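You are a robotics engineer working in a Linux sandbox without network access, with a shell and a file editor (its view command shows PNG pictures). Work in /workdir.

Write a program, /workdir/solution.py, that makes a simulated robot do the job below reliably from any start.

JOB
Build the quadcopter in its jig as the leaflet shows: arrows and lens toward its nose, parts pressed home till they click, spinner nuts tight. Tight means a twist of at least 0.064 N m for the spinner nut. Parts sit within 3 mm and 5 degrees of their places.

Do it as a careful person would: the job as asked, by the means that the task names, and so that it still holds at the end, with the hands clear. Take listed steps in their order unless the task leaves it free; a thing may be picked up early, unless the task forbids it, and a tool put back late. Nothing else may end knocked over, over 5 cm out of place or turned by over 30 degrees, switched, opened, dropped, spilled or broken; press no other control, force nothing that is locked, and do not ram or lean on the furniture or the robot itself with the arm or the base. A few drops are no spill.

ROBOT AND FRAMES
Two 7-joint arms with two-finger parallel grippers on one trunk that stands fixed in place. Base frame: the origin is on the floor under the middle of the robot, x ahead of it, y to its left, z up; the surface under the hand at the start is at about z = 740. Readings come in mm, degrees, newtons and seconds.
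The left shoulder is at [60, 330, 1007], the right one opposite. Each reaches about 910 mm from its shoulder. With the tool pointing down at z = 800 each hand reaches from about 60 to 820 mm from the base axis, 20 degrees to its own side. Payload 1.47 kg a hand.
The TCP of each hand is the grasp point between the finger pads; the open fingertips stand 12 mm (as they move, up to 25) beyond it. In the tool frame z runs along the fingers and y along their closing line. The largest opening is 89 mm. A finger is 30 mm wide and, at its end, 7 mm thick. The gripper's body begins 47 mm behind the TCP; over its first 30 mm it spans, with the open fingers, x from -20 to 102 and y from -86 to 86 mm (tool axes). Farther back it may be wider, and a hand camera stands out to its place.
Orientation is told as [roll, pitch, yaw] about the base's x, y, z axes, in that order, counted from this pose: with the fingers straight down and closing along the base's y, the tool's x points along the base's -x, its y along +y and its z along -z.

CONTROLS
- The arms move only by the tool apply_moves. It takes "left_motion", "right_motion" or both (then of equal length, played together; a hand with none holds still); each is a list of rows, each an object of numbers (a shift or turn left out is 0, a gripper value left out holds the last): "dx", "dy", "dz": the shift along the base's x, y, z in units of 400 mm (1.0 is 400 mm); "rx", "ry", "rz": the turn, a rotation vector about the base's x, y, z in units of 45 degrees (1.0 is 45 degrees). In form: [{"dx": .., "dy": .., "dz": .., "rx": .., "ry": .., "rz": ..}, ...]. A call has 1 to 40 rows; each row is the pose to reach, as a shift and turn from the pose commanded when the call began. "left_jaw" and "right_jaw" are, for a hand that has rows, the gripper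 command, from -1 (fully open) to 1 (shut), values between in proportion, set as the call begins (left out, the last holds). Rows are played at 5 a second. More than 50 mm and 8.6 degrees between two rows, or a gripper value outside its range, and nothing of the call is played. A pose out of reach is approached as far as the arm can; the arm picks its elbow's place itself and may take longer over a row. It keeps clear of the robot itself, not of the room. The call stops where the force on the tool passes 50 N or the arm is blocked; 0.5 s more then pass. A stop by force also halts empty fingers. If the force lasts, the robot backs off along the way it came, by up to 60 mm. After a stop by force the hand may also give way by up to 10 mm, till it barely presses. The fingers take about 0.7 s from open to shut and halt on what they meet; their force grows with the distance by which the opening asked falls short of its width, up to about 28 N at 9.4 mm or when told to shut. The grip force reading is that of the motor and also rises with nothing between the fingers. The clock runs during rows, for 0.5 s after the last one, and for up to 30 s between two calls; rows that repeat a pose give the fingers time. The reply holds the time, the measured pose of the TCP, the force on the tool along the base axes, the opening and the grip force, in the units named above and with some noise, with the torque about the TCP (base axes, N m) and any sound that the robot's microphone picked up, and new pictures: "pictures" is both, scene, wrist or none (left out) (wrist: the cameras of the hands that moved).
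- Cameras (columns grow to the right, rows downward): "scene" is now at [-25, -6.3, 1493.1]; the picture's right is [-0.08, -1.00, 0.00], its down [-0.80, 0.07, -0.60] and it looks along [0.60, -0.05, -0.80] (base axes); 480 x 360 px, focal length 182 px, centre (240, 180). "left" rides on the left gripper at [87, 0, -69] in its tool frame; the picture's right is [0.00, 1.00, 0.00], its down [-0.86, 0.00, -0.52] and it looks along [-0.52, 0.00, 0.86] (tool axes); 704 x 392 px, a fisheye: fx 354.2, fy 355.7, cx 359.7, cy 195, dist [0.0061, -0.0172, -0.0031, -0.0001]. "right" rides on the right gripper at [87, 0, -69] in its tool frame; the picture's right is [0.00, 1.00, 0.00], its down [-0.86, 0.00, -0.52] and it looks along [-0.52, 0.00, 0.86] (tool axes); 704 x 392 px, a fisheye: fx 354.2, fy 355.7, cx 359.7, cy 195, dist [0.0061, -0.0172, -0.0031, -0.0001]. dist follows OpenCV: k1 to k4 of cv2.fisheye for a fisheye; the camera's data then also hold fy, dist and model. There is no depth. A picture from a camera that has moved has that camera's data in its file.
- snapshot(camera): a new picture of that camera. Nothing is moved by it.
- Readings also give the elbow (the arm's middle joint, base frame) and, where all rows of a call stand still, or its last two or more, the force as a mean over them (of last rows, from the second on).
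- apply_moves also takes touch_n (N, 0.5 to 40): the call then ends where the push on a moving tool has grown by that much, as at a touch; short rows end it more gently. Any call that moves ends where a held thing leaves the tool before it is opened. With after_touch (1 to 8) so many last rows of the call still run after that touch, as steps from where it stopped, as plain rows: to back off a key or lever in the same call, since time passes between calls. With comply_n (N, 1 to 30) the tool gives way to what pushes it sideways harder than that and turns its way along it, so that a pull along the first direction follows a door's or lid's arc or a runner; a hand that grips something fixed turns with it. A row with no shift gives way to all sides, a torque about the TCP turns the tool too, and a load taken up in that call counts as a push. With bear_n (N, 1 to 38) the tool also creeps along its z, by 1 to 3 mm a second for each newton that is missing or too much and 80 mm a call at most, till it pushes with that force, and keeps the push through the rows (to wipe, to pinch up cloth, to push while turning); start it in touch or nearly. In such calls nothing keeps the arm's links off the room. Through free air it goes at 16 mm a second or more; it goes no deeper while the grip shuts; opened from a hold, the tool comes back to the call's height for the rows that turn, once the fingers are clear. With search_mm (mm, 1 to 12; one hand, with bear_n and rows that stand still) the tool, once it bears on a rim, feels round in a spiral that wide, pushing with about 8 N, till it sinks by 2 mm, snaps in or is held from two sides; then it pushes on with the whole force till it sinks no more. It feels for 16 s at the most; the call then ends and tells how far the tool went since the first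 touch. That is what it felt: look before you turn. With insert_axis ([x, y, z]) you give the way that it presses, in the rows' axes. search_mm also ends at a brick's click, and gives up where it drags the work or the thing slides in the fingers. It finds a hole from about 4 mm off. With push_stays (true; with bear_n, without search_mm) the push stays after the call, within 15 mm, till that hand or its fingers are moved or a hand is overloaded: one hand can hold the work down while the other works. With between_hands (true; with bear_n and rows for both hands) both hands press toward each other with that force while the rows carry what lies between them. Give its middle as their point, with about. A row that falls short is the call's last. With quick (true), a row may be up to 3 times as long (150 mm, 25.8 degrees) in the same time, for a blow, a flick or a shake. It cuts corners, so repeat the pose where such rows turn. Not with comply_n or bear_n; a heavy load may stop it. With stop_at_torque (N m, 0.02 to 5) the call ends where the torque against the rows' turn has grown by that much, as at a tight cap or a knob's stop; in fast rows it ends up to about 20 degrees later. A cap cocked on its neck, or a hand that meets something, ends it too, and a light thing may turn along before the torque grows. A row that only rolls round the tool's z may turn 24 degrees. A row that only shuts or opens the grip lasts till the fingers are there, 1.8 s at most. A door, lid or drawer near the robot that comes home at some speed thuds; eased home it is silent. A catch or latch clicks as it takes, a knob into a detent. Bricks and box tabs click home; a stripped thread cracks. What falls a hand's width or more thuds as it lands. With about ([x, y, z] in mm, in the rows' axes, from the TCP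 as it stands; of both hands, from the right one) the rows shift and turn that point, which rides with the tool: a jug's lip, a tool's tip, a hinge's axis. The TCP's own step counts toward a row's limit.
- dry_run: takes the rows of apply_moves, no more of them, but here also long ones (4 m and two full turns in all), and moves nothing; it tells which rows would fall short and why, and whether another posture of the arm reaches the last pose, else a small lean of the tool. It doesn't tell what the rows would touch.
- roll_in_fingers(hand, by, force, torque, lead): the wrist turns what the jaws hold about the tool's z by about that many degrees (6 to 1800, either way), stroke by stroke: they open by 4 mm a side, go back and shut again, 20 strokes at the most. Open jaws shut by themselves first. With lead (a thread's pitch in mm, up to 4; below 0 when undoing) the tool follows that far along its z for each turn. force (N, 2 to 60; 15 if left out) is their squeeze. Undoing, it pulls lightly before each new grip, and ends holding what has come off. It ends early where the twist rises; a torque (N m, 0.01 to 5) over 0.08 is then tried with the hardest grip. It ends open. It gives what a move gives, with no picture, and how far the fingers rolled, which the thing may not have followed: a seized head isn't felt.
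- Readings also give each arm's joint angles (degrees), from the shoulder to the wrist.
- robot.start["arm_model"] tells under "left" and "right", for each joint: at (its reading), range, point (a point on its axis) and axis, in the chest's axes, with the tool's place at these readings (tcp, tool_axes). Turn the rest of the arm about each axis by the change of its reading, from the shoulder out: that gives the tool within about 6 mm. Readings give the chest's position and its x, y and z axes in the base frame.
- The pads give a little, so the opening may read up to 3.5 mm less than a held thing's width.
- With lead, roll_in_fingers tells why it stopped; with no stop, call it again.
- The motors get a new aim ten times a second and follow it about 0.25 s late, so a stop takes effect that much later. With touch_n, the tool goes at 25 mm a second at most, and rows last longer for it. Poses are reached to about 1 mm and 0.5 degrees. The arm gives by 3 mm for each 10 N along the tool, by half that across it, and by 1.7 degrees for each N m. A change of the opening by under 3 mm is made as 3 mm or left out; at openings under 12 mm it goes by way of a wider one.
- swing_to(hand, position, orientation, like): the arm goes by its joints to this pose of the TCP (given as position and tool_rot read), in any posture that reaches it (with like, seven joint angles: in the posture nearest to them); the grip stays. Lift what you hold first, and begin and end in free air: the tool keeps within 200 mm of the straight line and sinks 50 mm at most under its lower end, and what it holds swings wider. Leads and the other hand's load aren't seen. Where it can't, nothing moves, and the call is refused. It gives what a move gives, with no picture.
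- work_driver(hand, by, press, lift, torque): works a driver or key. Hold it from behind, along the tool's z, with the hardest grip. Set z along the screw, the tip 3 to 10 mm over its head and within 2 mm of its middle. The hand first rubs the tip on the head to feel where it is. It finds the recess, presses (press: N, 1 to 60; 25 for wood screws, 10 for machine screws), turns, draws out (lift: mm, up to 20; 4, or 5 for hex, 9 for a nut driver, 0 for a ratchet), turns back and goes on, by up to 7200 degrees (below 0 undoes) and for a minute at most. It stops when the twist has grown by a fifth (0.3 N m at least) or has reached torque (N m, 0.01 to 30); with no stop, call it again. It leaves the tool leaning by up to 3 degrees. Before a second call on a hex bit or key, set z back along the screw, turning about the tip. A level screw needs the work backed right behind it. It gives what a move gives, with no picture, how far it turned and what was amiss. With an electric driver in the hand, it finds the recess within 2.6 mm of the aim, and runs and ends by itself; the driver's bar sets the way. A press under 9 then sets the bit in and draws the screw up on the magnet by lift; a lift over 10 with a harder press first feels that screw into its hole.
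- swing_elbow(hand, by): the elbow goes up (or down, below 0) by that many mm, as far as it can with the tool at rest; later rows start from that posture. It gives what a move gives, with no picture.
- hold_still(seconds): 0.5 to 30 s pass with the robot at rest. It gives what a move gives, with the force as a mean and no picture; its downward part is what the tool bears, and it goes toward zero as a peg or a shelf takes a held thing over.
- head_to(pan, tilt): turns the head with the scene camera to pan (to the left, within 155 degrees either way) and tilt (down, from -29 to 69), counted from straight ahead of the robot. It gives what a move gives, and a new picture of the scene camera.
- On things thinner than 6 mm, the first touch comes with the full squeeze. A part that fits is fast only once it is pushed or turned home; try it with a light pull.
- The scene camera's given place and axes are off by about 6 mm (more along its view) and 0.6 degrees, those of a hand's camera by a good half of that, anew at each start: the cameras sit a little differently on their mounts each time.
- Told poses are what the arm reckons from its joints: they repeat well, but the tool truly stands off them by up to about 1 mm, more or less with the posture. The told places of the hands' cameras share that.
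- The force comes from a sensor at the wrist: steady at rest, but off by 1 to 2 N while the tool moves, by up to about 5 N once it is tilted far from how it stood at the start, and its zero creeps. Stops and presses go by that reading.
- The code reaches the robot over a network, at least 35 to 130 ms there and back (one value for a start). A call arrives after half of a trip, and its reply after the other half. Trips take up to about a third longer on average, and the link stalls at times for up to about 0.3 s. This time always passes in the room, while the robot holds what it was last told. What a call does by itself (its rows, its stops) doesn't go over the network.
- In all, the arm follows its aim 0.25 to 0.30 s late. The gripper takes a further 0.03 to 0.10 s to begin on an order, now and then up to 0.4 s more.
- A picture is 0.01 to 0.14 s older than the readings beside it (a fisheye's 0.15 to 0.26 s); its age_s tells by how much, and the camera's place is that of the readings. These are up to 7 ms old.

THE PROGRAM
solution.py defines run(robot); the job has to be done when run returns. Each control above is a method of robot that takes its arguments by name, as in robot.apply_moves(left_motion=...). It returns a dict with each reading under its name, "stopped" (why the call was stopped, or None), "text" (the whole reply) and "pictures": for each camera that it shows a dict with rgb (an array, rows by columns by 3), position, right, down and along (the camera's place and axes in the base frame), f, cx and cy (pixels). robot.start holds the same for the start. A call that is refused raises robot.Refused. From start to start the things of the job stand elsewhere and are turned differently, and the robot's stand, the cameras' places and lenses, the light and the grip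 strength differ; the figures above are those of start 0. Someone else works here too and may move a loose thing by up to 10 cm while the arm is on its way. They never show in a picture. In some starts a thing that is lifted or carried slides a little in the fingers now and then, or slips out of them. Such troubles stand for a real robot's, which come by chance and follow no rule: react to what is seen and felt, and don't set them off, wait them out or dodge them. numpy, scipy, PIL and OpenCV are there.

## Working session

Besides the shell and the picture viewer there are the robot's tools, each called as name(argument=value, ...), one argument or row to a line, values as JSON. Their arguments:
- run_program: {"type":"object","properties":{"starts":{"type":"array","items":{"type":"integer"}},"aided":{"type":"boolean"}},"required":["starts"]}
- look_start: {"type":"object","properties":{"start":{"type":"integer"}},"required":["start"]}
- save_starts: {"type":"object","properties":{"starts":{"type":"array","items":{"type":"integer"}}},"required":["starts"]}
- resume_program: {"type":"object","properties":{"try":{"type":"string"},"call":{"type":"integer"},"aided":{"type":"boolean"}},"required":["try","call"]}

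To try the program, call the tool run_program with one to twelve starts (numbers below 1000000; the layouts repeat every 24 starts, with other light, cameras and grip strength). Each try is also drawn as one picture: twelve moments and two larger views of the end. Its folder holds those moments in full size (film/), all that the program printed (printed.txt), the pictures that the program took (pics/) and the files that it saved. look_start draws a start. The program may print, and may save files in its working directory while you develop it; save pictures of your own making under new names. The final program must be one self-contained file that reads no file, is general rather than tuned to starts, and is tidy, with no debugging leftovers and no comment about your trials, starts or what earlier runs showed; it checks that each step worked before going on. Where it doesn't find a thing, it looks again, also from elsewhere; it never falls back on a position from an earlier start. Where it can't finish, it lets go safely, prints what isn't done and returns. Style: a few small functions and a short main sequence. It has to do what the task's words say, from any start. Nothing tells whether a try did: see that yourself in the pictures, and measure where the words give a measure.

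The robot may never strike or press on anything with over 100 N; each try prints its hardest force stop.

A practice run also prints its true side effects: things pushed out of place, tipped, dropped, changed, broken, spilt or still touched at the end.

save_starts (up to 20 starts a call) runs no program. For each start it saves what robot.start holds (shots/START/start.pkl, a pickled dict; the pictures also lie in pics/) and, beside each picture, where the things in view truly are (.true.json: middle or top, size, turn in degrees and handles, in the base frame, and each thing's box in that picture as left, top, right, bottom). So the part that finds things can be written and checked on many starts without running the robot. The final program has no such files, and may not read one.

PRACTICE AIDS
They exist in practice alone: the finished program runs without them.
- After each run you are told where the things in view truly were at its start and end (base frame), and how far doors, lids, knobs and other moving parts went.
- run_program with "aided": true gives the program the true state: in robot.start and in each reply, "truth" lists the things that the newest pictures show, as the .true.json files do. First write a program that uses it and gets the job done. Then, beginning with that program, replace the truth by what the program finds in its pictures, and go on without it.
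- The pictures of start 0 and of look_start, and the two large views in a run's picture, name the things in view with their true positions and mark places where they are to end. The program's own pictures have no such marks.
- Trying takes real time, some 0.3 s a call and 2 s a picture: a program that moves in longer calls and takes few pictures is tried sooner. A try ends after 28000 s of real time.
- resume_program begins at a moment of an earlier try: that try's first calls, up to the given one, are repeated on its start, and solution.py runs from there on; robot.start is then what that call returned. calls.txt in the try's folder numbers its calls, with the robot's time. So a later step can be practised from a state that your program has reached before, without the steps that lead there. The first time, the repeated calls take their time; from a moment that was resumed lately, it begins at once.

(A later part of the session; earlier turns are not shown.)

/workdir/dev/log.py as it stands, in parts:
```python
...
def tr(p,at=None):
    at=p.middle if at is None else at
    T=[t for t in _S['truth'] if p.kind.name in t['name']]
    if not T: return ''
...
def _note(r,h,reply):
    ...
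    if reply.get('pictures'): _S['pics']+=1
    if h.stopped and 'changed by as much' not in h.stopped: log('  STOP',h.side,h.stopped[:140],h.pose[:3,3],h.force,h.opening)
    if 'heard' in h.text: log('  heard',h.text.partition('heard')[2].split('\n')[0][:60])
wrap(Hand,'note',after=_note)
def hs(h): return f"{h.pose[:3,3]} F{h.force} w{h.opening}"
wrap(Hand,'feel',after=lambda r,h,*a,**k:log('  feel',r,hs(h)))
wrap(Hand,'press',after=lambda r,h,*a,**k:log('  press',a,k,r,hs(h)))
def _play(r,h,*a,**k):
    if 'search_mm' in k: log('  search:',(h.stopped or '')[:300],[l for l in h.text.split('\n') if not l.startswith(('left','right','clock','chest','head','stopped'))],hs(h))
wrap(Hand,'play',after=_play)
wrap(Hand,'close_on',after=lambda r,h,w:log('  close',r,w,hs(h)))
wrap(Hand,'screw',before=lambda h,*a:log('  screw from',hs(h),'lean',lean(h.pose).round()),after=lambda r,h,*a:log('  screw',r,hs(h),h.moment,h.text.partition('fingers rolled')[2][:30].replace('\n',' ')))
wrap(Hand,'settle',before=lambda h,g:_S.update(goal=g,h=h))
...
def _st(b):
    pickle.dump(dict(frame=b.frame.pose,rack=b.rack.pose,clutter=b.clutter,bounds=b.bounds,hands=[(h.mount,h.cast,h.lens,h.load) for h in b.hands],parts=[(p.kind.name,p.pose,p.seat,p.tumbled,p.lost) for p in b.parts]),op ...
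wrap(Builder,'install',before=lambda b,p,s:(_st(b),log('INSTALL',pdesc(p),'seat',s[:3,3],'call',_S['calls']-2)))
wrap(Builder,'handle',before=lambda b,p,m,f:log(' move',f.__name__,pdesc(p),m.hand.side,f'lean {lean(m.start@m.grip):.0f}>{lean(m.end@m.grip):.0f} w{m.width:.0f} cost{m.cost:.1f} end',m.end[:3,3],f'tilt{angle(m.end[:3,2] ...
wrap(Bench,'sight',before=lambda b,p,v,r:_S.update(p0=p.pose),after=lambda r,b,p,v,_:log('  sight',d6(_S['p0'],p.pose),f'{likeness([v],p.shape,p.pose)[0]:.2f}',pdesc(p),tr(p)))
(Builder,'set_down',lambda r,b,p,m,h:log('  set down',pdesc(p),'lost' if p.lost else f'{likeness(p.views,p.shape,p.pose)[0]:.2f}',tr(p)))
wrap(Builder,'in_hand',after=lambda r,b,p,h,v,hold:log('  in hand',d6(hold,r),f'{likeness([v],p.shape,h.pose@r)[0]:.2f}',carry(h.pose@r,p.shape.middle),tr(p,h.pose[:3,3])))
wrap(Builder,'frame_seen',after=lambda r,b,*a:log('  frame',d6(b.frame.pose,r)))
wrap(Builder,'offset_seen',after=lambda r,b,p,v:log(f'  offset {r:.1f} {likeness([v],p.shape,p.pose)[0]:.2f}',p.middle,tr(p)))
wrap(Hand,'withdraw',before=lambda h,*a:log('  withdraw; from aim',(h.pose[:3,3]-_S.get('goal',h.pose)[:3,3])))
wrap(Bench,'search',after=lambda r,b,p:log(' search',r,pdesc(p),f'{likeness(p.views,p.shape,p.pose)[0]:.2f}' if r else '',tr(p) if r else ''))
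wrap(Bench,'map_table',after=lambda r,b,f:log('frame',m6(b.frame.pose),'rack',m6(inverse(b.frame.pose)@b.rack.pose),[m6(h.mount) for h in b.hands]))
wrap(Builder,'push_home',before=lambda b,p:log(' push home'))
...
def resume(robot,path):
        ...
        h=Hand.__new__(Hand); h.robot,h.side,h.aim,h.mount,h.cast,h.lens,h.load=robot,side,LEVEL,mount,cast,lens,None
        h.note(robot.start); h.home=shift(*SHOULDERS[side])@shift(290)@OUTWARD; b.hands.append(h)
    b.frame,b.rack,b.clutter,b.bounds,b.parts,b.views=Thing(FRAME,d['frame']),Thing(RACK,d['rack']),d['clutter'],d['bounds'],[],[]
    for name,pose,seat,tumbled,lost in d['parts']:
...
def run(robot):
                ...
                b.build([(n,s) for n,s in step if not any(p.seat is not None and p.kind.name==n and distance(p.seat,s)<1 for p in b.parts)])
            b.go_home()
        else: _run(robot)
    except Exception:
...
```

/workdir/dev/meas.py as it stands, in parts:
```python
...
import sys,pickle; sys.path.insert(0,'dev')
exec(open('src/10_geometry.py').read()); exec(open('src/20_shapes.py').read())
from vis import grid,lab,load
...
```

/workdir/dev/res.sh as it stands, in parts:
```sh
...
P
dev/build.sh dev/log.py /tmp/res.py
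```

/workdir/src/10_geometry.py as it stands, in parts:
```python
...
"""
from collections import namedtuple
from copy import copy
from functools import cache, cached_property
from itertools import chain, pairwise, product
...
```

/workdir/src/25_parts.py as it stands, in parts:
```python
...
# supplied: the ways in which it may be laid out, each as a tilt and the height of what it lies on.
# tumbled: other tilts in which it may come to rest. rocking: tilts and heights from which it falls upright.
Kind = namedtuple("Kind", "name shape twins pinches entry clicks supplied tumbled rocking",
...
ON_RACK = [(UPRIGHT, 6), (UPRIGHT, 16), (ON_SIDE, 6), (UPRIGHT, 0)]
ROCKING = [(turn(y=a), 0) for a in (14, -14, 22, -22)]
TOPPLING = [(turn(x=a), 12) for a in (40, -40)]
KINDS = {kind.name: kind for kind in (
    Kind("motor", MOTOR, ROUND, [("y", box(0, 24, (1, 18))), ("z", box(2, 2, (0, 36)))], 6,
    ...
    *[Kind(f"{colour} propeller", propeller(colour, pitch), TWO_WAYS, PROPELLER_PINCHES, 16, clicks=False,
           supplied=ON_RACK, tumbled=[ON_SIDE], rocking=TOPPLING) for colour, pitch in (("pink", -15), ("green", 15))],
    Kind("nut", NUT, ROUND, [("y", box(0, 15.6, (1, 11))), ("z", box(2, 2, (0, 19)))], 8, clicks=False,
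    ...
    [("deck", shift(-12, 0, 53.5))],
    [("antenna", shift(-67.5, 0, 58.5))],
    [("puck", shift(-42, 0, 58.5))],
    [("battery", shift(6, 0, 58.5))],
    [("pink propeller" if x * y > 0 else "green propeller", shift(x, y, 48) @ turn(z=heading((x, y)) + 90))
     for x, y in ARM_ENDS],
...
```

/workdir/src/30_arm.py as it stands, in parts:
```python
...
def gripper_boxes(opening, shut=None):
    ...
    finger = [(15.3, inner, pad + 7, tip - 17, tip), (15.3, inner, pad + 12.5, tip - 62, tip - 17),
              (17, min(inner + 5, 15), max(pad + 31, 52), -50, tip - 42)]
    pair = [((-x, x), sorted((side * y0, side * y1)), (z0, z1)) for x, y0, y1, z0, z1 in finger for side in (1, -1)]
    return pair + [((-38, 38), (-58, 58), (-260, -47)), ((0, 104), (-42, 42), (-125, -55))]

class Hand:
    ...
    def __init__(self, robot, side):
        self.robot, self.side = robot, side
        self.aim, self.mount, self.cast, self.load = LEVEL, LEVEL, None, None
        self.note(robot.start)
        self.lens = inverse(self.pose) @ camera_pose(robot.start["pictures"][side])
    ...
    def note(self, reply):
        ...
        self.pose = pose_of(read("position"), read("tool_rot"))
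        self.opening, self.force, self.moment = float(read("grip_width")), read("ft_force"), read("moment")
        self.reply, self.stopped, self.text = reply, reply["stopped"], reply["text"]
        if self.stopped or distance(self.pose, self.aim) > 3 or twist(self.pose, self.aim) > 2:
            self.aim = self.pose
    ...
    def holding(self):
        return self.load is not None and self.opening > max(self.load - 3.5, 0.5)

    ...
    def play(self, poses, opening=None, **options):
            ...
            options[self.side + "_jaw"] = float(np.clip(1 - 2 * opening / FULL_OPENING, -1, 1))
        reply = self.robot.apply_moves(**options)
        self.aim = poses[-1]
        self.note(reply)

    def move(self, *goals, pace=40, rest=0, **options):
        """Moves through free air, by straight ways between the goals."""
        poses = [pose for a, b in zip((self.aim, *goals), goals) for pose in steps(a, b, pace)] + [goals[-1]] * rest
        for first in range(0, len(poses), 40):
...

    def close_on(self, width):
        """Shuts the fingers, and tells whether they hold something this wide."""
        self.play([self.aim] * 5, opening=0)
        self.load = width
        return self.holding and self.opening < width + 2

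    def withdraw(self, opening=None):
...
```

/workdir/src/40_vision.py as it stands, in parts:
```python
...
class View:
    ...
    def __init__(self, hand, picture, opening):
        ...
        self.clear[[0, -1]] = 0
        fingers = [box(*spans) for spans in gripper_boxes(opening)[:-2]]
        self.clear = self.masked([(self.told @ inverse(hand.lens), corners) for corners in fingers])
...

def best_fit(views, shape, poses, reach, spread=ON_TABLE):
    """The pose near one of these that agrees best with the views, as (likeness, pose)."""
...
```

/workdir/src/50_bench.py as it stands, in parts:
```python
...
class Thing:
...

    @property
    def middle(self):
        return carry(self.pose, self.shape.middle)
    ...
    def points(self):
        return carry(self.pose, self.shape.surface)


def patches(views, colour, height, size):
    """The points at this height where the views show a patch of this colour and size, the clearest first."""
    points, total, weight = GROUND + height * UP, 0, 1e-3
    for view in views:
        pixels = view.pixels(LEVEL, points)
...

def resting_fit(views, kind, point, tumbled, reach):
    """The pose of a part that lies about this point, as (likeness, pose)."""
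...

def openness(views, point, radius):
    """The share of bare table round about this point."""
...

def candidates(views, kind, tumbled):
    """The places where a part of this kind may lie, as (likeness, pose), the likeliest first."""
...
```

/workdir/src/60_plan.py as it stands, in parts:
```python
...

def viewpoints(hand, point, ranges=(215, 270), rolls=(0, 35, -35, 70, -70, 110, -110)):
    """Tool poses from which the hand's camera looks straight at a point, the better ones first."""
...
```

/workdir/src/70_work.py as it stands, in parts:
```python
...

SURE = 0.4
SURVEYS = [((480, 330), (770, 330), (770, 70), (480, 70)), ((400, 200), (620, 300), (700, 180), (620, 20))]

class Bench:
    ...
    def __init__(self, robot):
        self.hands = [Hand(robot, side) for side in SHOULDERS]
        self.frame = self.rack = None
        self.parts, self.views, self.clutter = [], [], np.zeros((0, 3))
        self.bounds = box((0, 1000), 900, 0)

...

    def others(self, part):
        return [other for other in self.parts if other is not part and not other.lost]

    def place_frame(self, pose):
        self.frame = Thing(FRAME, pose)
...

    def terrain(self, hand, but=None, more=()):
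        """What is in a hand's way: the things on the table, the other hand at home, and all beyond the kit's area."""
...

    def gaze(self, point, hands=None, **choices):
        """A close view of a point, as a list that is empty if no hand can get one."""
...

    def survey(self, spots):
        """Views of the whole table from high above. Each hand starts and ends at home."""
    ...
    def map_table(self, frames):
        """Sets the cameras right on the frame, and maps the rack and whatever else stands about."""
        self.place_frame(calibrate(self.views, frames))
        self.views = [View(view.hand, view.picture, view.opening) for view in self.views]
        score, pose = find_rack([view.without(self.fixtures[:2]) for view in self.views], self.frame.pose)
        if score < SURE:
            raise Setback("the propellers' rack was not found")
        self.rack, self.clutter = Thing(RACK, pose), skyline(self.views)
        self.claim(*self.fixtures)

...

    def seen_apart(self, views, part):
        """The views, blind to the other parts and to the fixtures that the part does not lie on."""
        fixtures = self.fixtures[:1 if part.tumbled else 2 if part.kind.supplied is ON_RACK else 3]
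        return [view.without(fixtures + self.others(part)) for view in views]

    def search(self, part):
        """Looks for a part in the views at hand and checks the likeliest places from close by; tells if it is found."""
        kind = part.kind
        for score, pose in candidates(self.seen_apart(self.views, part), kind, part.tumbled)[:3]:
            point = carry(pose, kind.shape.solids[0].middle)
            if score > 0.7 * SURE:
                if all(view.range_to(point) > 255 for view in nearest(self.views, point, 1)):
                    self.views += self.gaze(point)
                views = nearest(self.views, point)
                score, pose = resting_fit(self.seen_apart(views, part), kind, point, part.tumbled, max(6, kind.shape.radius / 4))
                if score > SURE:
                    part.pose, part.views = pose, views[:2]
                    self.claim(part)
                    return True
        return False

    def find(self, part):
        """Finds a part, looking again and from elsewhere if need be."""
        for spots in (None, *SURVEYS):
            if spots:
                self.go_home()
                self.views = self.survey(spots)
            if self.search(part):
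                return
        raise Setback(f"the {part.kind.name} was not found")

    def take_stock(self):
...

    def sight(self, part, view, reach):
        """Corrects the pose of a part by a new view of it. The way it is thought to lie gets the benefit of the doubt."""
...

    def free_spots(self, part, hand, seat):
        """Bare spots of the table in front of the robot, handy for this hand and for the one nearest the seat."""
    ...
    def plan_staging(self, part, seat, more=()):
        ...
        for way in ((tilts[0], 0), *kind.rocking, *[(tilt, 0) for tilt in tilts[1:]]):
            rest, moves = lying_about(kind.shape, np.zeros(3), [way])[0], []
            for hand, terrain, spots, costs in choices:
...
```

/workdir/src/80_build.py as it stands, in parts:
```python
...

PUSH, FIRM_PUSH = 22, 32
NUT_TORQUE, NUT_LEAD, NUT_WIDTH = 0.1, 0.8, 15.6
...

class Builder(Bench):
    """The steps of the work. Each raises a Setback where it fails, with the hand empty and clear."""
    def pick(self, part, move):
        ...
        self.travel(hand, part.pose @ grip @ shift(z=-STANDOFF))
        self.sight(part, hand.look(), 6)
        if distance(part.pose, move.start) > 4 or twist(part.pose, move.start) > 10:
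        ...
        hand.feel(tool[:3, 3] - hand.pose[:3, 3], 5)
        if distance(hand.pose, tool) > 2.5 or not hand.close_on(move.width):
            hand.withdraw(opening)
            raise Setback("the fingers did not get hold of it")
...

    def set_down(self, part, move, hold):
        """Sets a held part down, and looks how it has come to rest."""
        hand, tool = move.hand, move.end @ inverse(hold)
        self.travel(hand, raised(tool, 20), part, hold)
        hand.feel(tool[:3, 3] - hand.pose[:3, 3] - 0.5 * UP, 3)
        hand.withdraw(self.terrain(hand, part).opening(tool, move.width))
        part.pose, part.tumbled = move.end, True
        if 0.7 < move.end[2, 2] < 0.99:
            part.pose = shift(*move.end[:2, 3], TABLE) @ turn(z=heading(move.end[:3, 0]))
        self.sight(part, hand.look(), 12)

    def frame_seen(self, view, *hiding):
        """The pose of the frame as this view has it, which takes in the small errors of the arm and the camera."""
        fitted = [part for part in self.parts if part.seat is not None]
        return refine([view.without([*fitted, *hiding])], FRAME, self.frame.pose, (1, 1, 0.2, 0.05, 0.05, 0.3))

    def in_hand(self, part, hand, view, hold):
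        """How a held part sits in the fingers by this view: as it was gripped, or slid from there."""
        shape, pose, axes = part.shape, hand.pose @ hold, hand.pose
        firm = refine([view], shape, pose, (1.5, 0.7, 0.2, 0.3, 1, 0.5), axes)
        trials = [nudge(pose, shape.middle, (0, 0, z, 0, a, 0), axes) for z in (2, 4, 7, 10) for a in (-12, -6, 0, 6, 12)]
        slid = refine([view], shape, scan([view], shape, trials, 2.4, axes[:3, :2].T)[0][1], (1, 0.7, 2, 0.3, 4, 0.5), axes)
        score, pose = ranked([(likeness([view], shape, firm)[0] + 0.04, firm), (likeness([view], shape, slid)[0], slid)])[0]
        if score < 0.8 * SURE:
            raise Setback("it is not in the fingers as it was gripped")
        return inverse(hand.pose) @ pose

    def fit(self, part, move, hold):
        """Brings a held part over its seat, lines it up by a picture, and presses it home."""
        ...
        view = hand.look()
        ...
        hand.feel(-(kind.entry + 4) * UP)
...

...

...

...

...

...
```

```bash
cd /workdir; python - <<'P'
exec(open('/workdir/dev/env.py').read())
for c,s,meta,op,pose,*_ in pickle.load(open('runs/021_start1/views.pkl','rb')):
    if 430<c<460: print(c,pose[:3,3],op,meta.get('age_s'))
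P
sed -n '438,450p' runs/021_start1/calls.txt; diff <(sed -n '430,446p' runs/021_start1/calls.txt) <(sed -n '430,446p' runs/022_start1/calls.txt); grep -A3 "c44[2-7]" runs/021_start1/log.txt | head -0; grep -n "def withdraw" -A6 runs/021_start1/solution.py; grep -n "def press" -A9 runs/021_start1/solution.py | head -12
```

```text
437 [715.7 -15.9 873.9] 15.1 0.197
447 [682.2  10.3 879.4] 26.3 0.203
453 [ 596.1 -326.1  820. ] 32.5 0.217
438 790.1 s apply_moves
439 791.1 s apply_moves
440 793.1 s apply_moves
441 795.3 s apply_moves
442 797.5 s apply_moves
443 799.0 s apply_moves
444 800.4 s apply_moves
445 801.4 s apply_moves
446 803.4 s apply_moves
447 804.2 s apply_moves
448 805.3 s swing_to
449 808.5 s swing_to
450 809.7 s swing_to
1,17c1,17
< 430 779.2 s apply_moves
< 431 780.3 s swing_to
< 432 783.7 s swing_to
< 433 784.7 s swing_to
< 434 785.7 s apply_moves
< 435 786.7 s apply_moves
< 436 788.1 s apply_moves
< 437 789.1 s apply_moves
< 438 790.1 s apply_moves
< 439 791.1 s apply_moves
< 440 793.1 s apply_moves
< 441 795.3 s apply_moves
< 442 797.5 s apply_moves
< 443 799.0 s apply_moves
< 444 800.4 s apply_moves
< 445 801.4 s apply_moves
< 446 803.4 s apply_moves
---
> 430 780.7 s apply_moves
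> 431 781.8 s swing_to
> 432 785.2 s swing_to
> 433 786.2 s swing_to
> 434 787.2 s apply_moves
> 435 788.2 s apply_moves
> 436 789.6 s apply_moves
> 437 790.6 s apply_moves
> 438 791.6 s apply_moves
> 439 792.6 s apply_moves
> 440 794.5 s apply_moves
> 441 796.7 s apply_moves
> 442 798.9 s apply_moves
> 443 800.3 s apply_moves
> 444 801.7 s apply_moves
> 445 802.8 s apply_moves
> 446 804.6 s apply_moves
497:    def withdraw(self, opening=None):
498-        """Opens the fingers this far, and draws them back along their length."""
499-        if opening:
500-            self.grip(opening)
501-        self.move(self.aim @ shift(z=-STANDOFF), pace=15)
502-
503-    def feel(self, way, force=4):
508:    def press(self, force, **options):
509-        """Bears straight down, giving way sideways, then eases off; tells whether something clicked."""
510-        heard = ""
511-        for push in (dict(bear_n=force, **options or dict(comply_n=2)), dict(bear_n=1, comply_n=1)):
512-            self.play([self.aim] * 8, insert_axis=[0, 0, -1], **push)
513-            heard += self.text.partition("heard")[2]
514-        self.aim = self.pose
515-        return "snap" in heard or "click" in heard
516-
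517-    def screw(self, torque, lead):
```

```bash
cd /workdir; python - <<'P'
import re
def sub(f,a,b,n=1):
    s=open(f).read(); assert s.count(a)>=1,(f,a); open(f,'w').write(s.replace(a,b) if n==0 else s.replace(a,b,n))
f='src/25_parts.py'
sub(f,'TOPPLING = [(turn(x=a), 12) for a in (40, -40)]\n','')
sub(f,'supplied=ON_RACK, tumbled=[ON_SIDE], rocking=TOPPLING)','supplied=ON_RACK, tumbled=[ON_SIDE])')
sub(f,'ROCKING = [(turn(y=a), 0) for a in (14, -14, 22, -22)]','ROCKING = [turn(y=a) for a in (14, -14, 22, -22)]')
sub(f,'rocking: tilts and heights from which it falls upright.','rocking: tilts from which it falls upright.')
sub(f,'''    [("antenna", shift(-67.5, 0, 58.5))],
    [("puck", shift(-42, 0, 58.5))],
''','''    [("puck", shift(-42, 0, 58.5))],
    [("antenna", shift(-67.5, 0, 58.5))],
''')
f='src/30_arm.py'
sub(f,'''(17, min(inner + 5, 15), max(pad + 31, 52), -50, tip - 42)]''','''(16, min(inner + 5, 15), pad + 31, -50, tip - 42), (8, 30, 0.73 * pad + 54, -68, -30)]''')
sub(f,'''    return pair + [((-38, 38), (-58, 58), (-260, -47)), ((0, 104), (-42, 42), (-125, -55))]''',
'''    return pair + [((-30, 30), (-54, 54), (-80, -44)), ((-38, 38), (-54, 54), (-260, -80)),
                   ((-57, 0), (-25, 25), (-120, -80)), ((30, 109), (-18, 18), (-125, -60))]''')
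sub(f,'''        self.aim, self.mount, self.cast, self.load = LEVEL, LEVEL, None, None
''','''        self.aim, self.mount, self.cast, self.load, self.clicked = LEVEL, LEVEL, None, None, False
''')
sub(f,'''        self.opening, self.force, self.moment = float(read("grip_width")), read("ft_force"), read("moment")
        self.reply, self.stopped, self.text = reply, reply["stopped"], reply["text"]
''','''        self.opening, self.force = float(read("grip_width")), read("ft_force")
        self.reply, self.stopped = reply, reply["stopped"]
        self.clicked |= any(sound in str(reply.get("heard")) for sound in ("snap", "click"))
''')
sub(f,'max(self.load - 3.5, 0.5)','max(self.load - 3.5, 0.3)')
sub(f,'''    def close_on(self, width):
        """Shuts the fingers, and tells whether they hold something this wide."""
        self.play([self.aim] * 5, opening=0)
        self.load = width
        return self.holding and self.opening < width + 2
''','''    def close_on(self, least, most):
        """Shuts the fingers, and tells whether they hold something of about this width."""
        self.play([self.aim] * 5, opening=0)
        self.load = max(least, self.opening)
        return self.holding and self.opening < most + 2
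''')
s=open(f).read(); a=s.index('    def press(self'); b=s.index('    def screw(')
s=s[:a]+'''    def press(self, forces, zero, **options):
        """Bears straight down, harder and harder until something clicks, then eases off. Zero is the idle reading."""
        bear = lambda force, **how: self.play([self.aim] * 8, insert_axis=[0, 0, -1], bear_n=max(1, force + zero), **how)
        for force in forces:
            if not self.clicked:
                bear(force, **options or dict(comply_n=2))
        bear(1, comply_n=1)
        self.aim = self.pose

'''+s[b:]; open(f,'w').write(s)
sub('src/40_vision.py','gripper_boxes(opening)[:-2]','gripper_boxes(opening)[:8]')
P
grep -n "rocking\|ON_RACK" src/*.py | cut -c1-170
```

```text
src/25_parts.py:72:# tumbled: other tilts in which it may come to rest. rocking: tilts from which it falls upright.
src/25_parts.py:73:Kind = namedtuple("Kind", "name shape twins pinches entry clicks supplied tumbled rocking",
src/25_parts.py:78:ON_RACK = [(UPRIGHT, 6), (UPRIGHT, 16), (ON_SIDE, 6), (UPRIGHT, 0)]
src/25_parts.py:82:         supplied=[(LYING, 0)], tumbled=[UPRIGHT], rocking=ROCKING),
src/25_parts.py:94:         tumbled=[OVER, LYING], rocking=ROCKING),
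src/25_parts.py:99:           supplied=ON_RACK, tumbled=[ON_SIDE]) for colour, pitch in (("pink", -15), ("green", 15))],
src/25_parts.py:101:         supplied=[(LYING, 0)], tumbled=[UPRIGHT], rocking=ROCKING),
src/50_bench.py:102:    return best_fit(nearest(views, point), kind.shape, poses, reach, ANYHOW if kind.supplied is ON_RACK else ON_TABLE)
src/70_work.py:113:        fixtures = self.fixtures[:1 if part.tumbled else 2 if part.kind.supplied is ON_RACK else 3]
src/70_work.py:154:        spread = (3, 3, 1, 2, 2, 6) if part.kind.supplied is ON_RACK else ON_TABLE
src/70_work.py:195:        for way in ((tilts[0], 0), *kind.rocking, *[(tilt, 0) for tilt in tilts[1:]]):
```

```bash
cd /workdir; python - <<'P'
def sub(f,a,b,n=1):
    s=open(f).read(); assert s.count(a)>=1,(f,a); open(f,'w').write(s.replace(a,b) if n==0 else s.replace(a,b,n))
def cut(f,a,b,new):
    s=open(f).read(); i=s.index(a); j=s.index(b,i) if b else len(s); open(f,'w').write(s[:i]+new+s[j:])
sub('src/10_geometry.py','from copy import copy\n','from contextlib import suppress\nfrom copy import copy\n')
f='src/30_arm.py'
sub(f,'''        reply = self.robot.apply_moves(**options)
        self.aim = poses[-1]
        self.note(reply)
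''','''        try:
            reply = self.robot.apply_moves(**options)
        except self.robot.Refused as refusal:
            raise Setback(f"a move was refused: {refusal}") from refusal
        self.aim = poses[-1]
        self.note(reply)
''')
f='src/40_vision.py'
cut(f,'def best_fit(',None,'''def climb(views, shape, pose):
    """The pose after tilting and lifting it, by ever smaller steps, wherever that makes it agree better."""
    ways = np.diag([0, 0, 0.3, 1, 1, 1])[1:]
    for size in (24, 16, 12, 8, 5):
        pose = scan(views, shape, [nudge(pose, shape.middle, size * way) for way in (*ways, *-ways[1:])], size / 3)[0][1]
    return pose


def best_fit(views, shape, poses, reach, spread=ON_TABLE, leaning=False):
    """The pose near one of these that agrees best with the views, as (likeness, pose). It may lean if need be."""
    fits = []
    for _, rough in scan(views, shape, poses, reach)[:3] if views else []:
        near = scan(views, shape, [nudge(rough, shape.middle, (0, 0, 0, 0, 0, a)) for a in (-4, 0, 4)], 2.4)[0][1]
        fits.append((0, refine(views, shape, near, spread)))
        if leaning:
            fits.append((0.04, refine(views, shape, climb(views, shape, rough), ANYHOW)))
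    return ranked([(likeness(views, shape, pose)[0] - doubt, pose) for doubt, pose in fits] + [(0, poses[0])])[0]
''')
f='src/50_bench.py'
cut(f,'def resting_fit(','def openness','''def resting_fit(views, kind, point, rests, reach, leaning=False):
    """The pose of a part that lies about this point in one of these ways, as (likeness, pose)."""
    return best_fit(nearest(views, point), kind.shape, lying_about(kind.shape, point, rests, kind.twins), reach, leaning=leaning)


''')
cut(f,'def candidates(',None,'''def candidates(views, kind, rests, near=None):
    """The places where a part of this kind may lie, as (likeness, pose), the likeliest first."""
    body = kind.shape.solids[0]
    spots = patches(views, body.colour, 12, np.clip(0.55 * body.radius, 6, 20))[:120]
    if body.colour in HUES:
        chosen = list(spots[:6])
    else:
        chosen = [spot for spot in spots if openness(views, spot, kind.shape.radius + 14) > 0.62][:12]
    if near is not None:
        chosen += sorted(spots, key=lambda spot: np.linalg.norm(spot - near))[:6]
    reach = np.clip(kind.shape.radius / 2, 7, 20)
    return ranked(resting_fit(views, kind, np.array(spot), rests, reach) for spot in set(map(tuple, chosen)))
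''')
sub(f,'''    points, total, weight = GROUND + height * UP, 0, 1e-3
''','''    points = GROUND + height * UP
    total, weight = np.zeros(points.shape[:2]), 1e-3
''')
f='src/60_plan.py'
sub(f,'''def viewpoints(hand, point, ranges=(215, 270), rolls=(0, 35, -35, 70, -70, 110, -110)):''','''def viewpoints(hand, point, ranges=(215, 250), rolls=(0, 35, -35, 70, -70, 110, -110)):''')
f='src/70_work.py'
sub(f,'''SURE = 0.4
''','''SURE, CLOSE = 0.4, 255
PERCHES = (0, 6, 10, 20, 28, 40, 58)
''')
sub(f,'''        self.frame = self.rack = None
        self.parts, self.views, self.clutter = [], [], np.zeros((0, 3))
''','''        self.frame, self.fixtures = None, []
        self.parts, self.views, self.clutter = [], [], np.zeros((0, 3))
''')
cut(f,'''    @property
    def fixtures''','    def others','')
cut(f,'    def place_frame','    def terrain','')
cut(f,'    def gaze(','    def survey','''    def gaze(self, point, hands=None, besides=(), **choices):
        """A close view of a point, from another side than these views; as a list that is empty if there is none."""
        for hand in hands or self.nearest_first(point):
            poses, terrain = viewpoints(hand, point, **choices), self.terrain(hand)
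            room = terrain.headroom(terrain.wide, poses, np.vstack(gripper_points(FULL_OPENING, 0)))
            for pose in poses[(strain(hand.side, poses) < 0.7) & (room > 25)]:
                if all(angle((pose @ hand.lens)[:3, 2], point - view.camera[:3, 3]) > 32 for view in besides):
                    self.travel(hand, pose)
                    return [hand.look()]
        return []

''')
sub(f,'''        self.place_frame(calibrate(self.views, frames))
''','''        self.frame = Thing(FRAME, calibrate(self.views, frames))
        self.fixtures = [self.frame, Thing(JIG, self.frame.pose)]
''')
sub(f,'view.without(self.fixtures[:2])','view.without(self.fixtures)')
sub(f,'''        self.rack, self.clutter = Thing(RACK, pose), skyline(self.views)
''','''        self.fixtures.append(Thing(RACK, pose))
        self.clutter = skyline(self.views)
''')
cut(f,'    def seen_apart','    def find(','''    def seen_apart(self, views, part):
        """The views, blind to the things that might be taken for a part, but not to those that it may lie on."""
        if part.tumbled:
            return [view.without([other for other in self.others(part) if other.kind is part.kind]) for view in views]
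        return [view.without(self.fixtures[:2 if part.kind.supplied is ON_RACK else 3] + self.others(part)) for view in views]

    def examine(self, part, point, reach):
        """Looks from close by whether a part lies about this point. If it does, notes its pose and tells so."""
        kind = part.kind
        for count in range(1 + part.tumbled):
            close = [view for view in nearest(self.views, point) if view.range_to(point) < CLOSE]
            self.views += self.gaze(point, besides=close) if len(close) <= count else []
        around = np.vstack([thing.points for thing in self.fixtures + self.others(part)])
        rests = part.rests(PERCHES if gap(point, around) < kind.shape.radius else [0])
        views = nearest(self.views, point)
        score, pose = resting_fit(self.seen_apart(views, part), kind, point, rests, reach, len({z for _, z in rests}) > 1)
        if score > SURE:
            part.pose, part.views, part.lost = pose, views[:2], False
            self.claim(part)
        return score > SURE

    def search(self, part):
        """Looks for a part in the views at hand and checks the likeliest places; tells whether it is found."""
        shape, near = part.shape, part.middle if part.tumbled else None
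        fits = candidates(self.seen_apart(self.views, part), part.kind, part.rests([0]), near)
        points = [carry(pose, shape.solids[0].middle) for score, pose in fits if score > 0.7 * SURE]
        if part.tumbled:
            points = [point for point in points if (np.clip(point, self.bounds.min(0), self.bounds.max(0)) == point)[:2].all()]
        return any(self.examine(part, point, max(6, shape.radius / 4)) for point in points[:3])

''')
cut(f,'    def sight(','    def free_spots','''    def sight(self, part, view):
        """Corrects the pose of a part by a new view of it."""
        views, expected = self.seen_apart([view, *part.views], part), part.pose
        score, pose = best_fit(views[:1], part.shape, [expected], 6)
        part.lost = score < SURE
        if part.lost:
            raise Setback("it does not lie where it was expected")
        unmoved = distance(pose, expected) < 2 and twist(pose, expected) < 6
        part.pose, part.views = refine(views, part.shape, pose) if unmoved else pose, [view]

    def recover(self, part):
        """Finds a part that is not where it was."""
        self.views = self.gaze(part.middle * (1, 1, 0) + TABLE * UP, ranges=(300, 250))
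        self.find(part)

''')
sub(f,'for way in ((tilts[0], 0), *kind.rocking, *[(tilt, 0) for tilt in tilts[1:]]):','for tilt in (tilts[0], *kind.rocking, *tilts[1:]):')
sub(f,'np.zeros(3), [way])[0]','np.zeros(3), [(tilt, 0)])[0]')
sub('src/50_bench.py','''        return carry(self.pose, self.shape.surface)
''','''        return carry(self.pose, self.shape.surface)

    def rests(self, heights):
        """The ways in which a part may lie: as it was supplied, or anyhow at these heights once it has been moved."""
        kind = self.kind
        return list(product([kind.supplied[0][0], *kind.tumbled], heights)) if self.tumbled else kind.supplied
''')
f='src/80_build.py'
sub(f,'PUSH, FIRM_PUSH = 22, 32','PUSHES, FIRM_PUSHES = (16, 20, 24), (20, 26, 32)')
sub(f,'self.sight(part, hand.look(), 6)','self.sight(part, hand.look())')
sub(f,'''        if distance(hand.pose, tool) > 2.5 or not hand.close_on(move.width):
''','''        least = move.width if abs(grip[0, 3]) < 12 or part.kind.supplied is not ON_RACK else 0
        if distance(hand.pose, tool) > 2.5 or not hand.close_on(least, move.width):
''')
cut(f,'    def set_down(','    def frame_seen','''    def set_down(self, part, move, hold):
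        """Sets a held part down, and looks how it has come to rest."""
        hand, tool = move.hand, move.end @ inverse(hold)
        self.travel(hand, raised(tool, 20), part, hold)
        hand.feel(tool[:3, 3] - hand.pose[:3, 3] - 0.5 * UP, 3)
        hand.grip(self.terrain(hand, part).opening(tool, move.width))
        part.pose, part.tumbled, part.lost = move.end, True, True
        if part.kind.supplied is ON_RACK and abs(move.end[2, 2]) < 0.5 and move.end is not move.start:
            topple(hand, part)
        hand.withdraw()
        self.views = [hand.look()]
        self.examine(part, part.core, 12)

''')
sub(f,'''class Builder(Bench):''','''def topple(hand, propeller):
    """Tips over a propeller that stands on edge between the fingers, by pushing the top of its hub sideways."""
    tool = shift(*propeller.middle[:2], TABLE + 10.5 + fingertips(35)) @ turn(z=heading(hand.pose[:3, 1]) - 90) @ DOWN
    hand.move(raised(hand.aim, 4), raised(tool, 4), pace=10, opening=35)
    hand.settle(tool)
    hand.move(tool @ shift(y=26), pace=3)
    propeller.pose = shift(*8 * tool[:3, 1]) @ propeller.pose


class Builder(Bench):''')
cut(f,'    def in_hand(','    def offset_seen','''    def in_hand(self, part, hand, view, hold):
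        """How a held part sits in the fingers by this view: as it was gripped, or slid from there."""
        shape, pose, axes = part.shape, hand.pose @ hold, hand.pose
        spin = 4 if part.kind.supplied is ON_RACK else 0.5
        if spin > 1:
            pose = scan([view], shape, [pose @ turn(z=a) for a in range(-24, 25, 4)], 0)[0][1]
        firm = refine([view], shape, pose, (1.5, 0.7, 0.2, 0.3, 1, spin), axes)
        trials = [nudge(pose, shape.middle, (0, 0, z, 0, a, 0), axes) for z in (2, 4, 7, 10) for a in (-12, -6, 0, 6, 12)]
        slid = refine([view], shape, scan([view], shape, trials, 2.4, axes[:3, :2].T)[0][1], (1, 0.7, 2, 0.3, 4, spin), axes)
        score, pose = ranked([(likeness([view], shape, firm)[0] + 0.04, firm), (likeness([view], shape, slid)[0], slid)])[0]
        if score < 0.6 * SURE:
            raise Setback("it is not in the fingers as it was gripped")
        return inverse(hand.pose) @ pose

    def fit(self, part, move, hold):
        """Brings a held part over its seat, lines it up by a picture, and presses it home."""
        hand, kind, seat = move.hand, part.kind, inverse(self.frame.pose) @ move.end
        self.travel(hand, raised(move.end, kind.entry + 12) @ inverse(hold), part, hold)
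        view = hand.look()
        hold = self.in_hand(part, hand, view, hold)
        tool = self.frame_seen(view, Thing(part.shape, hand.pose @ hold)) @ seat @ inverse(hold)
        short = lambda: not hand.clicked and hand.pose[2, 3] - tool[2, 3] > (6.8 if kind.name == "nut" else 2.8)
        hand.settle(raised(tool, kind.entry + 3))
        zero, hand.clicked = hand.force[2], False
        hand.feel(-(kind.entry + 4) * UP)
        if short():
            hand.press([12], zero, search_mm=4)
        if short() or hand.dropped:
            raise Setback("it did not go into its seat")
        if kind.name != "nut" and not hand.clicked:
            hand.press(PUSHES if kind.clicks else PUSHES[1:2], zero)
        hand.withdraw(self.terrain(hand, part).opening(tool, move.width))
        part.pose, part.seat = move.end, seat
        self.secure(part, hand)

    def secure(self, part, hand):
        """Sees to it that a part which is in its seat is fast there."""
        try:
            if part.kind.name == "nut":
                self.tighten(part)
            elif not hand.clicked and (self.offset_seen(part, [hand.look()]) > 2 or part.kind.clicks):
                if not self.push_home(part) and self.offset_seen(part, self.gaze(part.middle)) > 2:
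                    raise Setback("it does not sit home")
        except Setback:
            part.seat, part.lost, part.tumbled = None, True, True
            raise

''')
cut(f,'    def offset_seen(','    def take_stance','''    def offset_seen(self, part, views):
        """How far above its seat the views show a part."""
        seat = (self.frame_seen(views[0]) if views else self.frame.pose) @ part.seat
        score, pose = best_fit(views, part.shape, [raised(seat, z) for z in (0, 2, 4, 7)], 1.2, (0.4, 0.4, 3, 1, 1, 2))
        if score < 0.7 * SURE:
            raise Setback("it is not to be seen in its seat")
        return pose[2, 3] - seat[2, 3]

''')
sub(f,'''        hand.feel(-35 * UP)
        clicked = hand.press(FIRM_PUSH)
        hand.withdraw()
        return clicked
''','''        zero, hand.clicked = hand.force[2], False
        hand.feel(-35 * UP)
        hand.press(FIRM_PUSHES, zero)
        hand.withdraw()
        return hand.clicked
''')
cut(f,'def run(robot)',None,'''def run(robot):
    builder = Builder(robot)
    try:
        builder.get_bearings()
        builder.take_stock()
        for part in builder.parts:
            builder.persist(part, lambda: builder.fetch_early(part))
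        for step in LEAFLET:
            builder.build(step)
    except Setback as setback:
        print(f"Stopped: {setback}.")
    builder.stand_down()
''')
sub(f,'''            self.persist(part, lambda: self.install(part, seat))
''','''            self.persist(part, lambda: self.install(part, seat))

    def stand_down(self):
        """Takes the hands clear, and tells what is left to do."""
        for hand in self.hands:
            with suppress(Setback):
                hand.move(raised(hand.aim, 40))
        with suppress(Setback):
            self.go_home()
        left = Counter(name for name, _ in SEATS) - Counter(part.kind.name for part in self.parts if part.seat is not None)
        print(f"Not fitted: {', '.join(f'{n} x {name}' for name, n in left.items())}." if left else "The quadcopter is built.")
''')
sub('src/10_geometry.py','from collections import namedtuple','from collections import Counter, namedtuple')
# dev logging
f='dev/log.py'
sub(f,"rack=b.rack.pose,","rack=b.fixtures[2].pose,")
sub(f,"@b.rack.pose)","@b.fixtures[2].pose)")
sub(f,"b.frame,b.rack,b.clutter,b.bounds,b.parts,b.views=Thing(FRAME,d['frame']),Thing(RACK,d['rack']),d['clutter'],d['bounds'],[],[]","b.frame,b.clutter,b.bounds,b.parts,b.views=Thing(FRAME,d['frame']),d['clutter'],d['bounds'],[],[]; b.fixtures=[b.frame,Thing(JIG,d['frame']),Thing(RACK,d['rack'])]")
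sub('dev/env.py',"b.frame,b.rack,b.clutter,b.bounds,b.parts,b.views=Thing(FRAME,d['frame']),Thing(RACK,d['rack']),d['clutter'],d['bounds'],[],[]","b.frame,b.clutter,b.bounds,b.parts,b.views=Thing(FRAME,d['frame']),d['clutter'],d['bounds'],[],[]; b.fixtures=[b.frame,Thing(JIG,d['frame']),Thing(RACK,d['rack'])]")
sub(f,"        h.note(robot.start); h.home","        h.clicked=False; h.note(robot.start); h.home")
sub(f,"    if 'heard' in h.text: log('  heard',h.text.partition('heard')[2].split('\\n')[0][:60])","    if reply.get('heard'): log('  heard',reply['heard'])")
sub(f,"log('  press',a,k,r,hs(h))","log('  press',a,k,h.clicked,_S.get('f'),hs(h))")
sub(f,"    if 'search_mm' in k: log('  search:',(h.stopped or '')[:300],[l for l in h.text.split('\\n') if not l.startswith(('left','right','clock','chest','head','stopped'))],hs(h))","    if k.get('bear_n',0)>8: _S['f']=(round(k['bear_n']),h.force[2])")
sub(f,"after=lambda r,h,w:log('  close',r,w,hs(h))","after=lambda r,h,l,w:log('  close',r,w,hs(h))")
sub(f,"h.moment,h.text.partition","h.reply[h.side+'_moment'],h.reply['text'].partition")
sub(f,"before=lambda b,p,v,r:_S.update(p0=p.pose),after=lambda r,b,p,v,_:","before=lambda b,p,v:_S.update(p0=p.pose),after=lambda r,b,p,v:")
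sub(f,"(Builder,'set_down',lambda r,b,p,m,h:log('  set down',pdesc(p),'lost' if p.lost else f'{likeness(p.views,p.shape,p.pose)[0]:.2f}',tr(p)))\n","")
sub(f,"{likeness([v],p.shape,p.pose)[0]:.2f}',p.middle,tr(p)))","{likeness(v,p.shape,p.pose)[0]:.2f}',p.middle,tr(p)))")
sub(f,"wrap(Bench,'search',after=lambda r,b,p:log(' search',r,pdesc(p),f'{likeness(p.views,p.shape,p.pose)[0]:.2f}' if r else '',tr(p) if r else ''))",
"wrap(None,'resting_fit',after=lambda r,*a,**k:_S.update(rf=r))\nwrap(Bench,'examine',after=lambda r,b,p,pt,_:log('  examine',r,pdesc(p) if r else (p.kind.name,pt),f\"{_S['rf'][0]:.2f}\",tr(p,pt)))")
sub(f,"if p.kind.name in t['name']]","if p.kind.name in t['name'] and 'whip' not in t['name']]")
sub(f,"            b.go_home()\n","            b.stand_down()\n")
sub(f,"h.stopped[:140]","h.stopped.partition(': ')[2][:60] or h.stopped[:60]")
P
cat dev/u1.py | head -30; dev/res.sh 022_start1 760
```

```text
exec(open('/workdir/dev/env.py').read())
for n in map(int,sys.argv[1:]):
    t0=time.time(); P=pics(f'016_start{n}'); H={s:FakeHand(s) for s in('left','right')}
    for s,h in H.items(): h.cast=castof([p for t,p,f in P if t==s]).astype('f')
    V=[View(H[s],p,89) for s,p,f in P]
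    F={h:find_frame([v for v in V if v.hand is h])[1] for h in H.values()}
    fr=calibrate(V,F); V=[View(H[s],p,89) for s,p,f in P]
    things=[Thing(FRAME,fr),Thing(JIG,fr)]
    s,rk=find_rack([v.without(things) for v in V],fr); rack=Thing(RACK,rk)
    sky=skyline(V); sky=sky[gap(sky,np.vstack([t.points for t in things+[rack]]))>12]; tall=sky[sky[:,2]>TABLE+70]
    line=f'{n}: rack {s:.2f} {m6(inverse(fr)@rk)[[0,1,5]].round()} '; T=truths(n)
    for name in ['deck','battery','speed controller','flight controller','receiver','antenna','motor','pink propeller','green propeller','camera','puck','nut']:
        kind=KINDS[name]; need=sum(a==name for a,_ in SEATS); line+=f' {name[:4]} '
        for rnd in range(2):
            if need<=0: break
            W=[v.without(things+([] if 'prop' in name else [rack])) for v in V]; Cn=candidates(W,kind,False)
            for s,p in Cn[:need+2]:
                W=[v.without(things) for v in nearest(V,p[:3,3])]; s=likeness(W,kind.shape,p)[0]; th=Thing(kind.shape,p,kind)
                ok=min([np.linalg.norm(np.array(t['centre'])-th.middle) for t in T if name in t['name']],default=-1)
                line+='' if s<0.1 else f"{'' if need>0 else '/'}{int(s*100)}{'?' if ok<0 else '' if ok<4 else '~' if ok<9 else 'x'},"
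                if need<=0: break
                if s>0.35: things.append(th); need-=1
    print(line,round(time.time()-t0))
    pickle.dump((fr,rk,sky,[(t.kind.name,t.pose) for t in things[2:]]),open(f'/workdir/dev/world_{n}.pkl','wb'))
1665 solution.py
```

```bash
cd /workdir; python - <<'P'
def sub(f,a,b,n=1):
    s=open(f).read(); assert s.count(a)>=1,(f,a); open(f,'w').write(s.replace(a,b) if n==0 else s.replace(a,b,n))
sub('src/70_work.py','''        score, pose = best_fit(views[:1], part.shape, [expected], 6)
''','''        quarters = range(0, 360 // len(part.kind.twins), 90)
        score, pose = best_fit(views[:1], part.shape, [expected @ turn(z=a) for a in quarters], 6)
''')
P
dev/res.sh 022_start1 760 "ATTEMPTS=6"
```

```text
1666 solution.py
```

resume_program(
  try="022_start1",
  call=760,
  aided=true,
)

```text
start 1: the program ran to its end; ended at 1612 s after 153 calls; force stops 0; side effects: none; picture: runs/032_start1/film.png
truly, at the start (base frame, mm): green propeller middle [579.0, -243.0, 753.0], turned -102.0 degrees; pink propeller middle [686.0, -240.0, 750.0], turned -105.0 degrees; green propeller middle [632.0, -215.0, 750.0], turned -91.0 degrees; pink propeller middle [710.0, -235.0, 760.0], turned -85.0 degrees; speed controller middle [691.0, 248.0, 744.0], turned -160.0 degrees; brushless motor middle [452.0, -98.0, 752.0], turned 166.0 degrees; spinner nut middle [479.0, -322.0, 748.0], turned -116.0 degrees; brushless motor middle [768.0, -407.0, 752.0], turned -64.0 degrees; spinner nut middle [487.0, -185.0, 748.0], turned -100.0 degrees; brushless motor middle [766.0, -157.0, 752.0], turned -141.0 degrees; spinner nut middle [787.0, -335.0, 748.0], turned -20.0 degrees; brushless motor middle [705.0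, -390.0, 752.0], turned 1.0 degrees; spinner nut middle [751.0, -283.0, 748.0], turned -80.0 degrees; flight controller middle [412.0, 143.0, 744.0], turned 38.0 degrees; nose camera middle [740.0, 131.0, 750.0], turned -131.0 degrees; radio receiver middle [593.0, 260.0, 749.0], turned -70.0 degrees
truly, at the end (base frame, mm): green propeller middle [412.0, -86.0, 747.0], turned -164.0 degrees; pink propeller middle [408.0, -22.0, 747.0], turned 161.0 degrees; green propeller middle [599.0, 44.0, 792.0], turned -138.0 degrees; pink propeller middle [598.0, -104.0, 792.0], turned 153.0 degrees; brushless motor middle [599.0, -104.0, 786.0], turned -22.0 degrees; spinner nut middle [479.0, -322.0, 748.0], turned -116.0 degrees; brushless motor middle [599.0, 44.0, 786.0], turned -34.0 degrees; spinner nut middle [452.0, -179.0, 750.0], turned -30.0 degrees; brushless motor middle [731.0, -103.0, 786.0], turned -141.0 degrees; spinner nut middle [787.0, -335.0, 748.0], turned -20.0 degrees; brushless motor middle [731.0, 45.0, 786.0], turned -63.0 degrees; spinner nut middle [751.0, -283.0, 748.0], turned -80.0 degrees; nose camera middle [611.0, -30.0, 779.0], turned -90.0 degrees; top deck middle [676.0, -30.0, 799.0], turned -90.0 degrees; drone battery middle [659.0, -30.0, 809.0], turned -90.0 degrees; navigation puck middle [707.0, -29.0, 807.0], turned -94.0 degrees
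c768 Trying the nut again: it has shifted.
c789 Trying the nut again: it does not lie where it was expected.
c861 Trying the nut again: no way to grip it was found.
c870 Trying the nut again: no way to grip it was found.
c915 Trying the nut again: no way to grip it was found.
 persist
    raise Setback(f"the {part.kind.name} could not be fitted")
<run_path>.Setback: the nut could not be fitted
```

```bash
cd /workdir; dev/lg 032_start1 760 870 150 | grep -v "frame\|withdraw\|close True" | head -50
```

```text
c762] INSTALL nut@[486.8 -185.2 747.8] tilt90 seat [66 74 56] call 760
c762] move set_down nut@[486.8 -185.2 747.8] tilt90 right lean 60>16 w16 cost3.9 end [451.4 -180 741.9] tilt14 tip [-6.9 0 2 ]
c768] sight [4.8 -2.2 0 0 0 -4.3] 0.53 nut@[491 -187.3 747.8] tilt90 truth[491 -186 748] yaw-10.0 tilt90
c768] PRINT Trying the nut again: it has shifted 
c768] INSTALL nut@[491 -187.3 747.8] tilt90 seat [66 74 56] call 766
c768] move set_down nut@[491 -187.3 747.8] tilt90 right lean 60>16 w16 cost4.0 end [451.4 -180 741.9] tilt14 tip [-6.9 0 2 ]
c771] sight [0.1 0.1 0 0 0 -0.3] 0.55 nut@[491 -187.2 747.8] tilt90 truth[491 -186 748] yaw-10.0 tilt90
c773] feel False [488.2 -201 767.9] F[-1.2 0.4 0.3] w26.0
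c781] feel True [465.3 -180.2 770.4] F[-1.2 -1.3 0 ] w15.7
c786] examine True nut@[449.5 -179.9 747.8] tilt90 0.41 truth[452 -179 750] yaw-30.0 tilt0
c786] INSTALL nut@[449.5 -179.9 747.8] tilt90 seat [66 74 56] call 784
c786] move set_down nut@[449.5 -179.9 747.8] tilt90 right lean 10>66 w16 cost6.6 end [449.8 -178.6 741.9] tilt14 tip [-3.9 0 16.5]
c789] PRINT Trying the nut again: it does not lie where it was expected 
c796] examine False ('nut', array([451.9, -179.6, 746 ])) 0.35 truth[452 -179 750] yaw-30.0 tilt0
c796] examine False ('nut', array([444 , -85.2, 747.8])) 0.28 truth[452 -179 750] yaw-30.0 tilt0
c823] examine False ('nut', array([854.3, 347.3, 747.8])) 0.38 truth[751 -283 748] yaw-80.0 tilt90
c830] examine False ('nut', array([451.8, -179.6, 746 ])) 0.31 truth[452 -179 750] yaw-30.0 tilt0
c834] examine False ('nut', array([626.1, -78.8, 747.8])) 0.37 truth[452 -179 750] yaw-30.0 tilt0
c861] examine True nut@[619 -79.4 764.2] tilt114 0.45 truth[452 -179 750] yaw-30.0 tilt0
c861] INSTALL nut@[619 -79.4 764.2] tilt114 seat [66 74 56] call 859
c861] PRINT Trying the nut again: no way to grip it was found 
c870] examine True nut@[625.9 9.5 767.8] tilt90 0.41 truth[452 -179 750] yaw-30.0 tilt0
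c870] INSTALL nut@[625.9 9.5 767.8] tilt90 seat [66 74 56] call 868
c870] PRINT Trying the nut again: no way to grip it was found 
```

```bash
cd /workdir; rm -f v/a.png; cat > /tmp/a.py <<'P'
exec(open('/workdir/dev/env.py').read())
V=runviews('032_start1'); ims=[]; k=KINDS['nut']; rows=[[],[],[]]
for c,at in [(771,(491,-187,748))]+[(c,(452,-179.5,749.5)) for c in V if 781<c<797]+[(c,(619,-79,764)) for c in V if 855<c<862][-1:]:
    v=V[c](); at=np.array(at,float); R=[best_fit([v],k.shape,lying_about(k.shape,at,[(t,0)],k.twins),3) for t in (UPRIGHT,LYING)]
    w=int(36*354/v.range_to(at)); sc=170/w
    rows[0].append(cv2.resize(draw(v,[],at,w=w,h=w,sc=sc,text=f'{c} '+' '.join(f'{s:.2f}' for s,_ in R)),(170,170)))
    u,vv=v.pixels(LEVEL,at); M=np.array([[sc,0,sc*(w/2-u)],[0,sc,sc*(w/2-vv)]])
    rows[1].append(cv2.cvtColor(cv2.warpAffine(v.maps[COLOURS.index('silver')],M,(170,170)),8))
    n=v.rgb/table_colour(v.rgb,v.hand.cast); rows[2].append(cv2.warpAffine(np.clip(n/n.mean(2,keepdims=True)*600-472,0,255).astype('u1')[...,::-1],M,(170,170)))
cv2.imwrite('v/a.png',np.vstack([np.hstack(r) for r in rows]))
P
python /tmp/a.py
```

```text
(no output)
```

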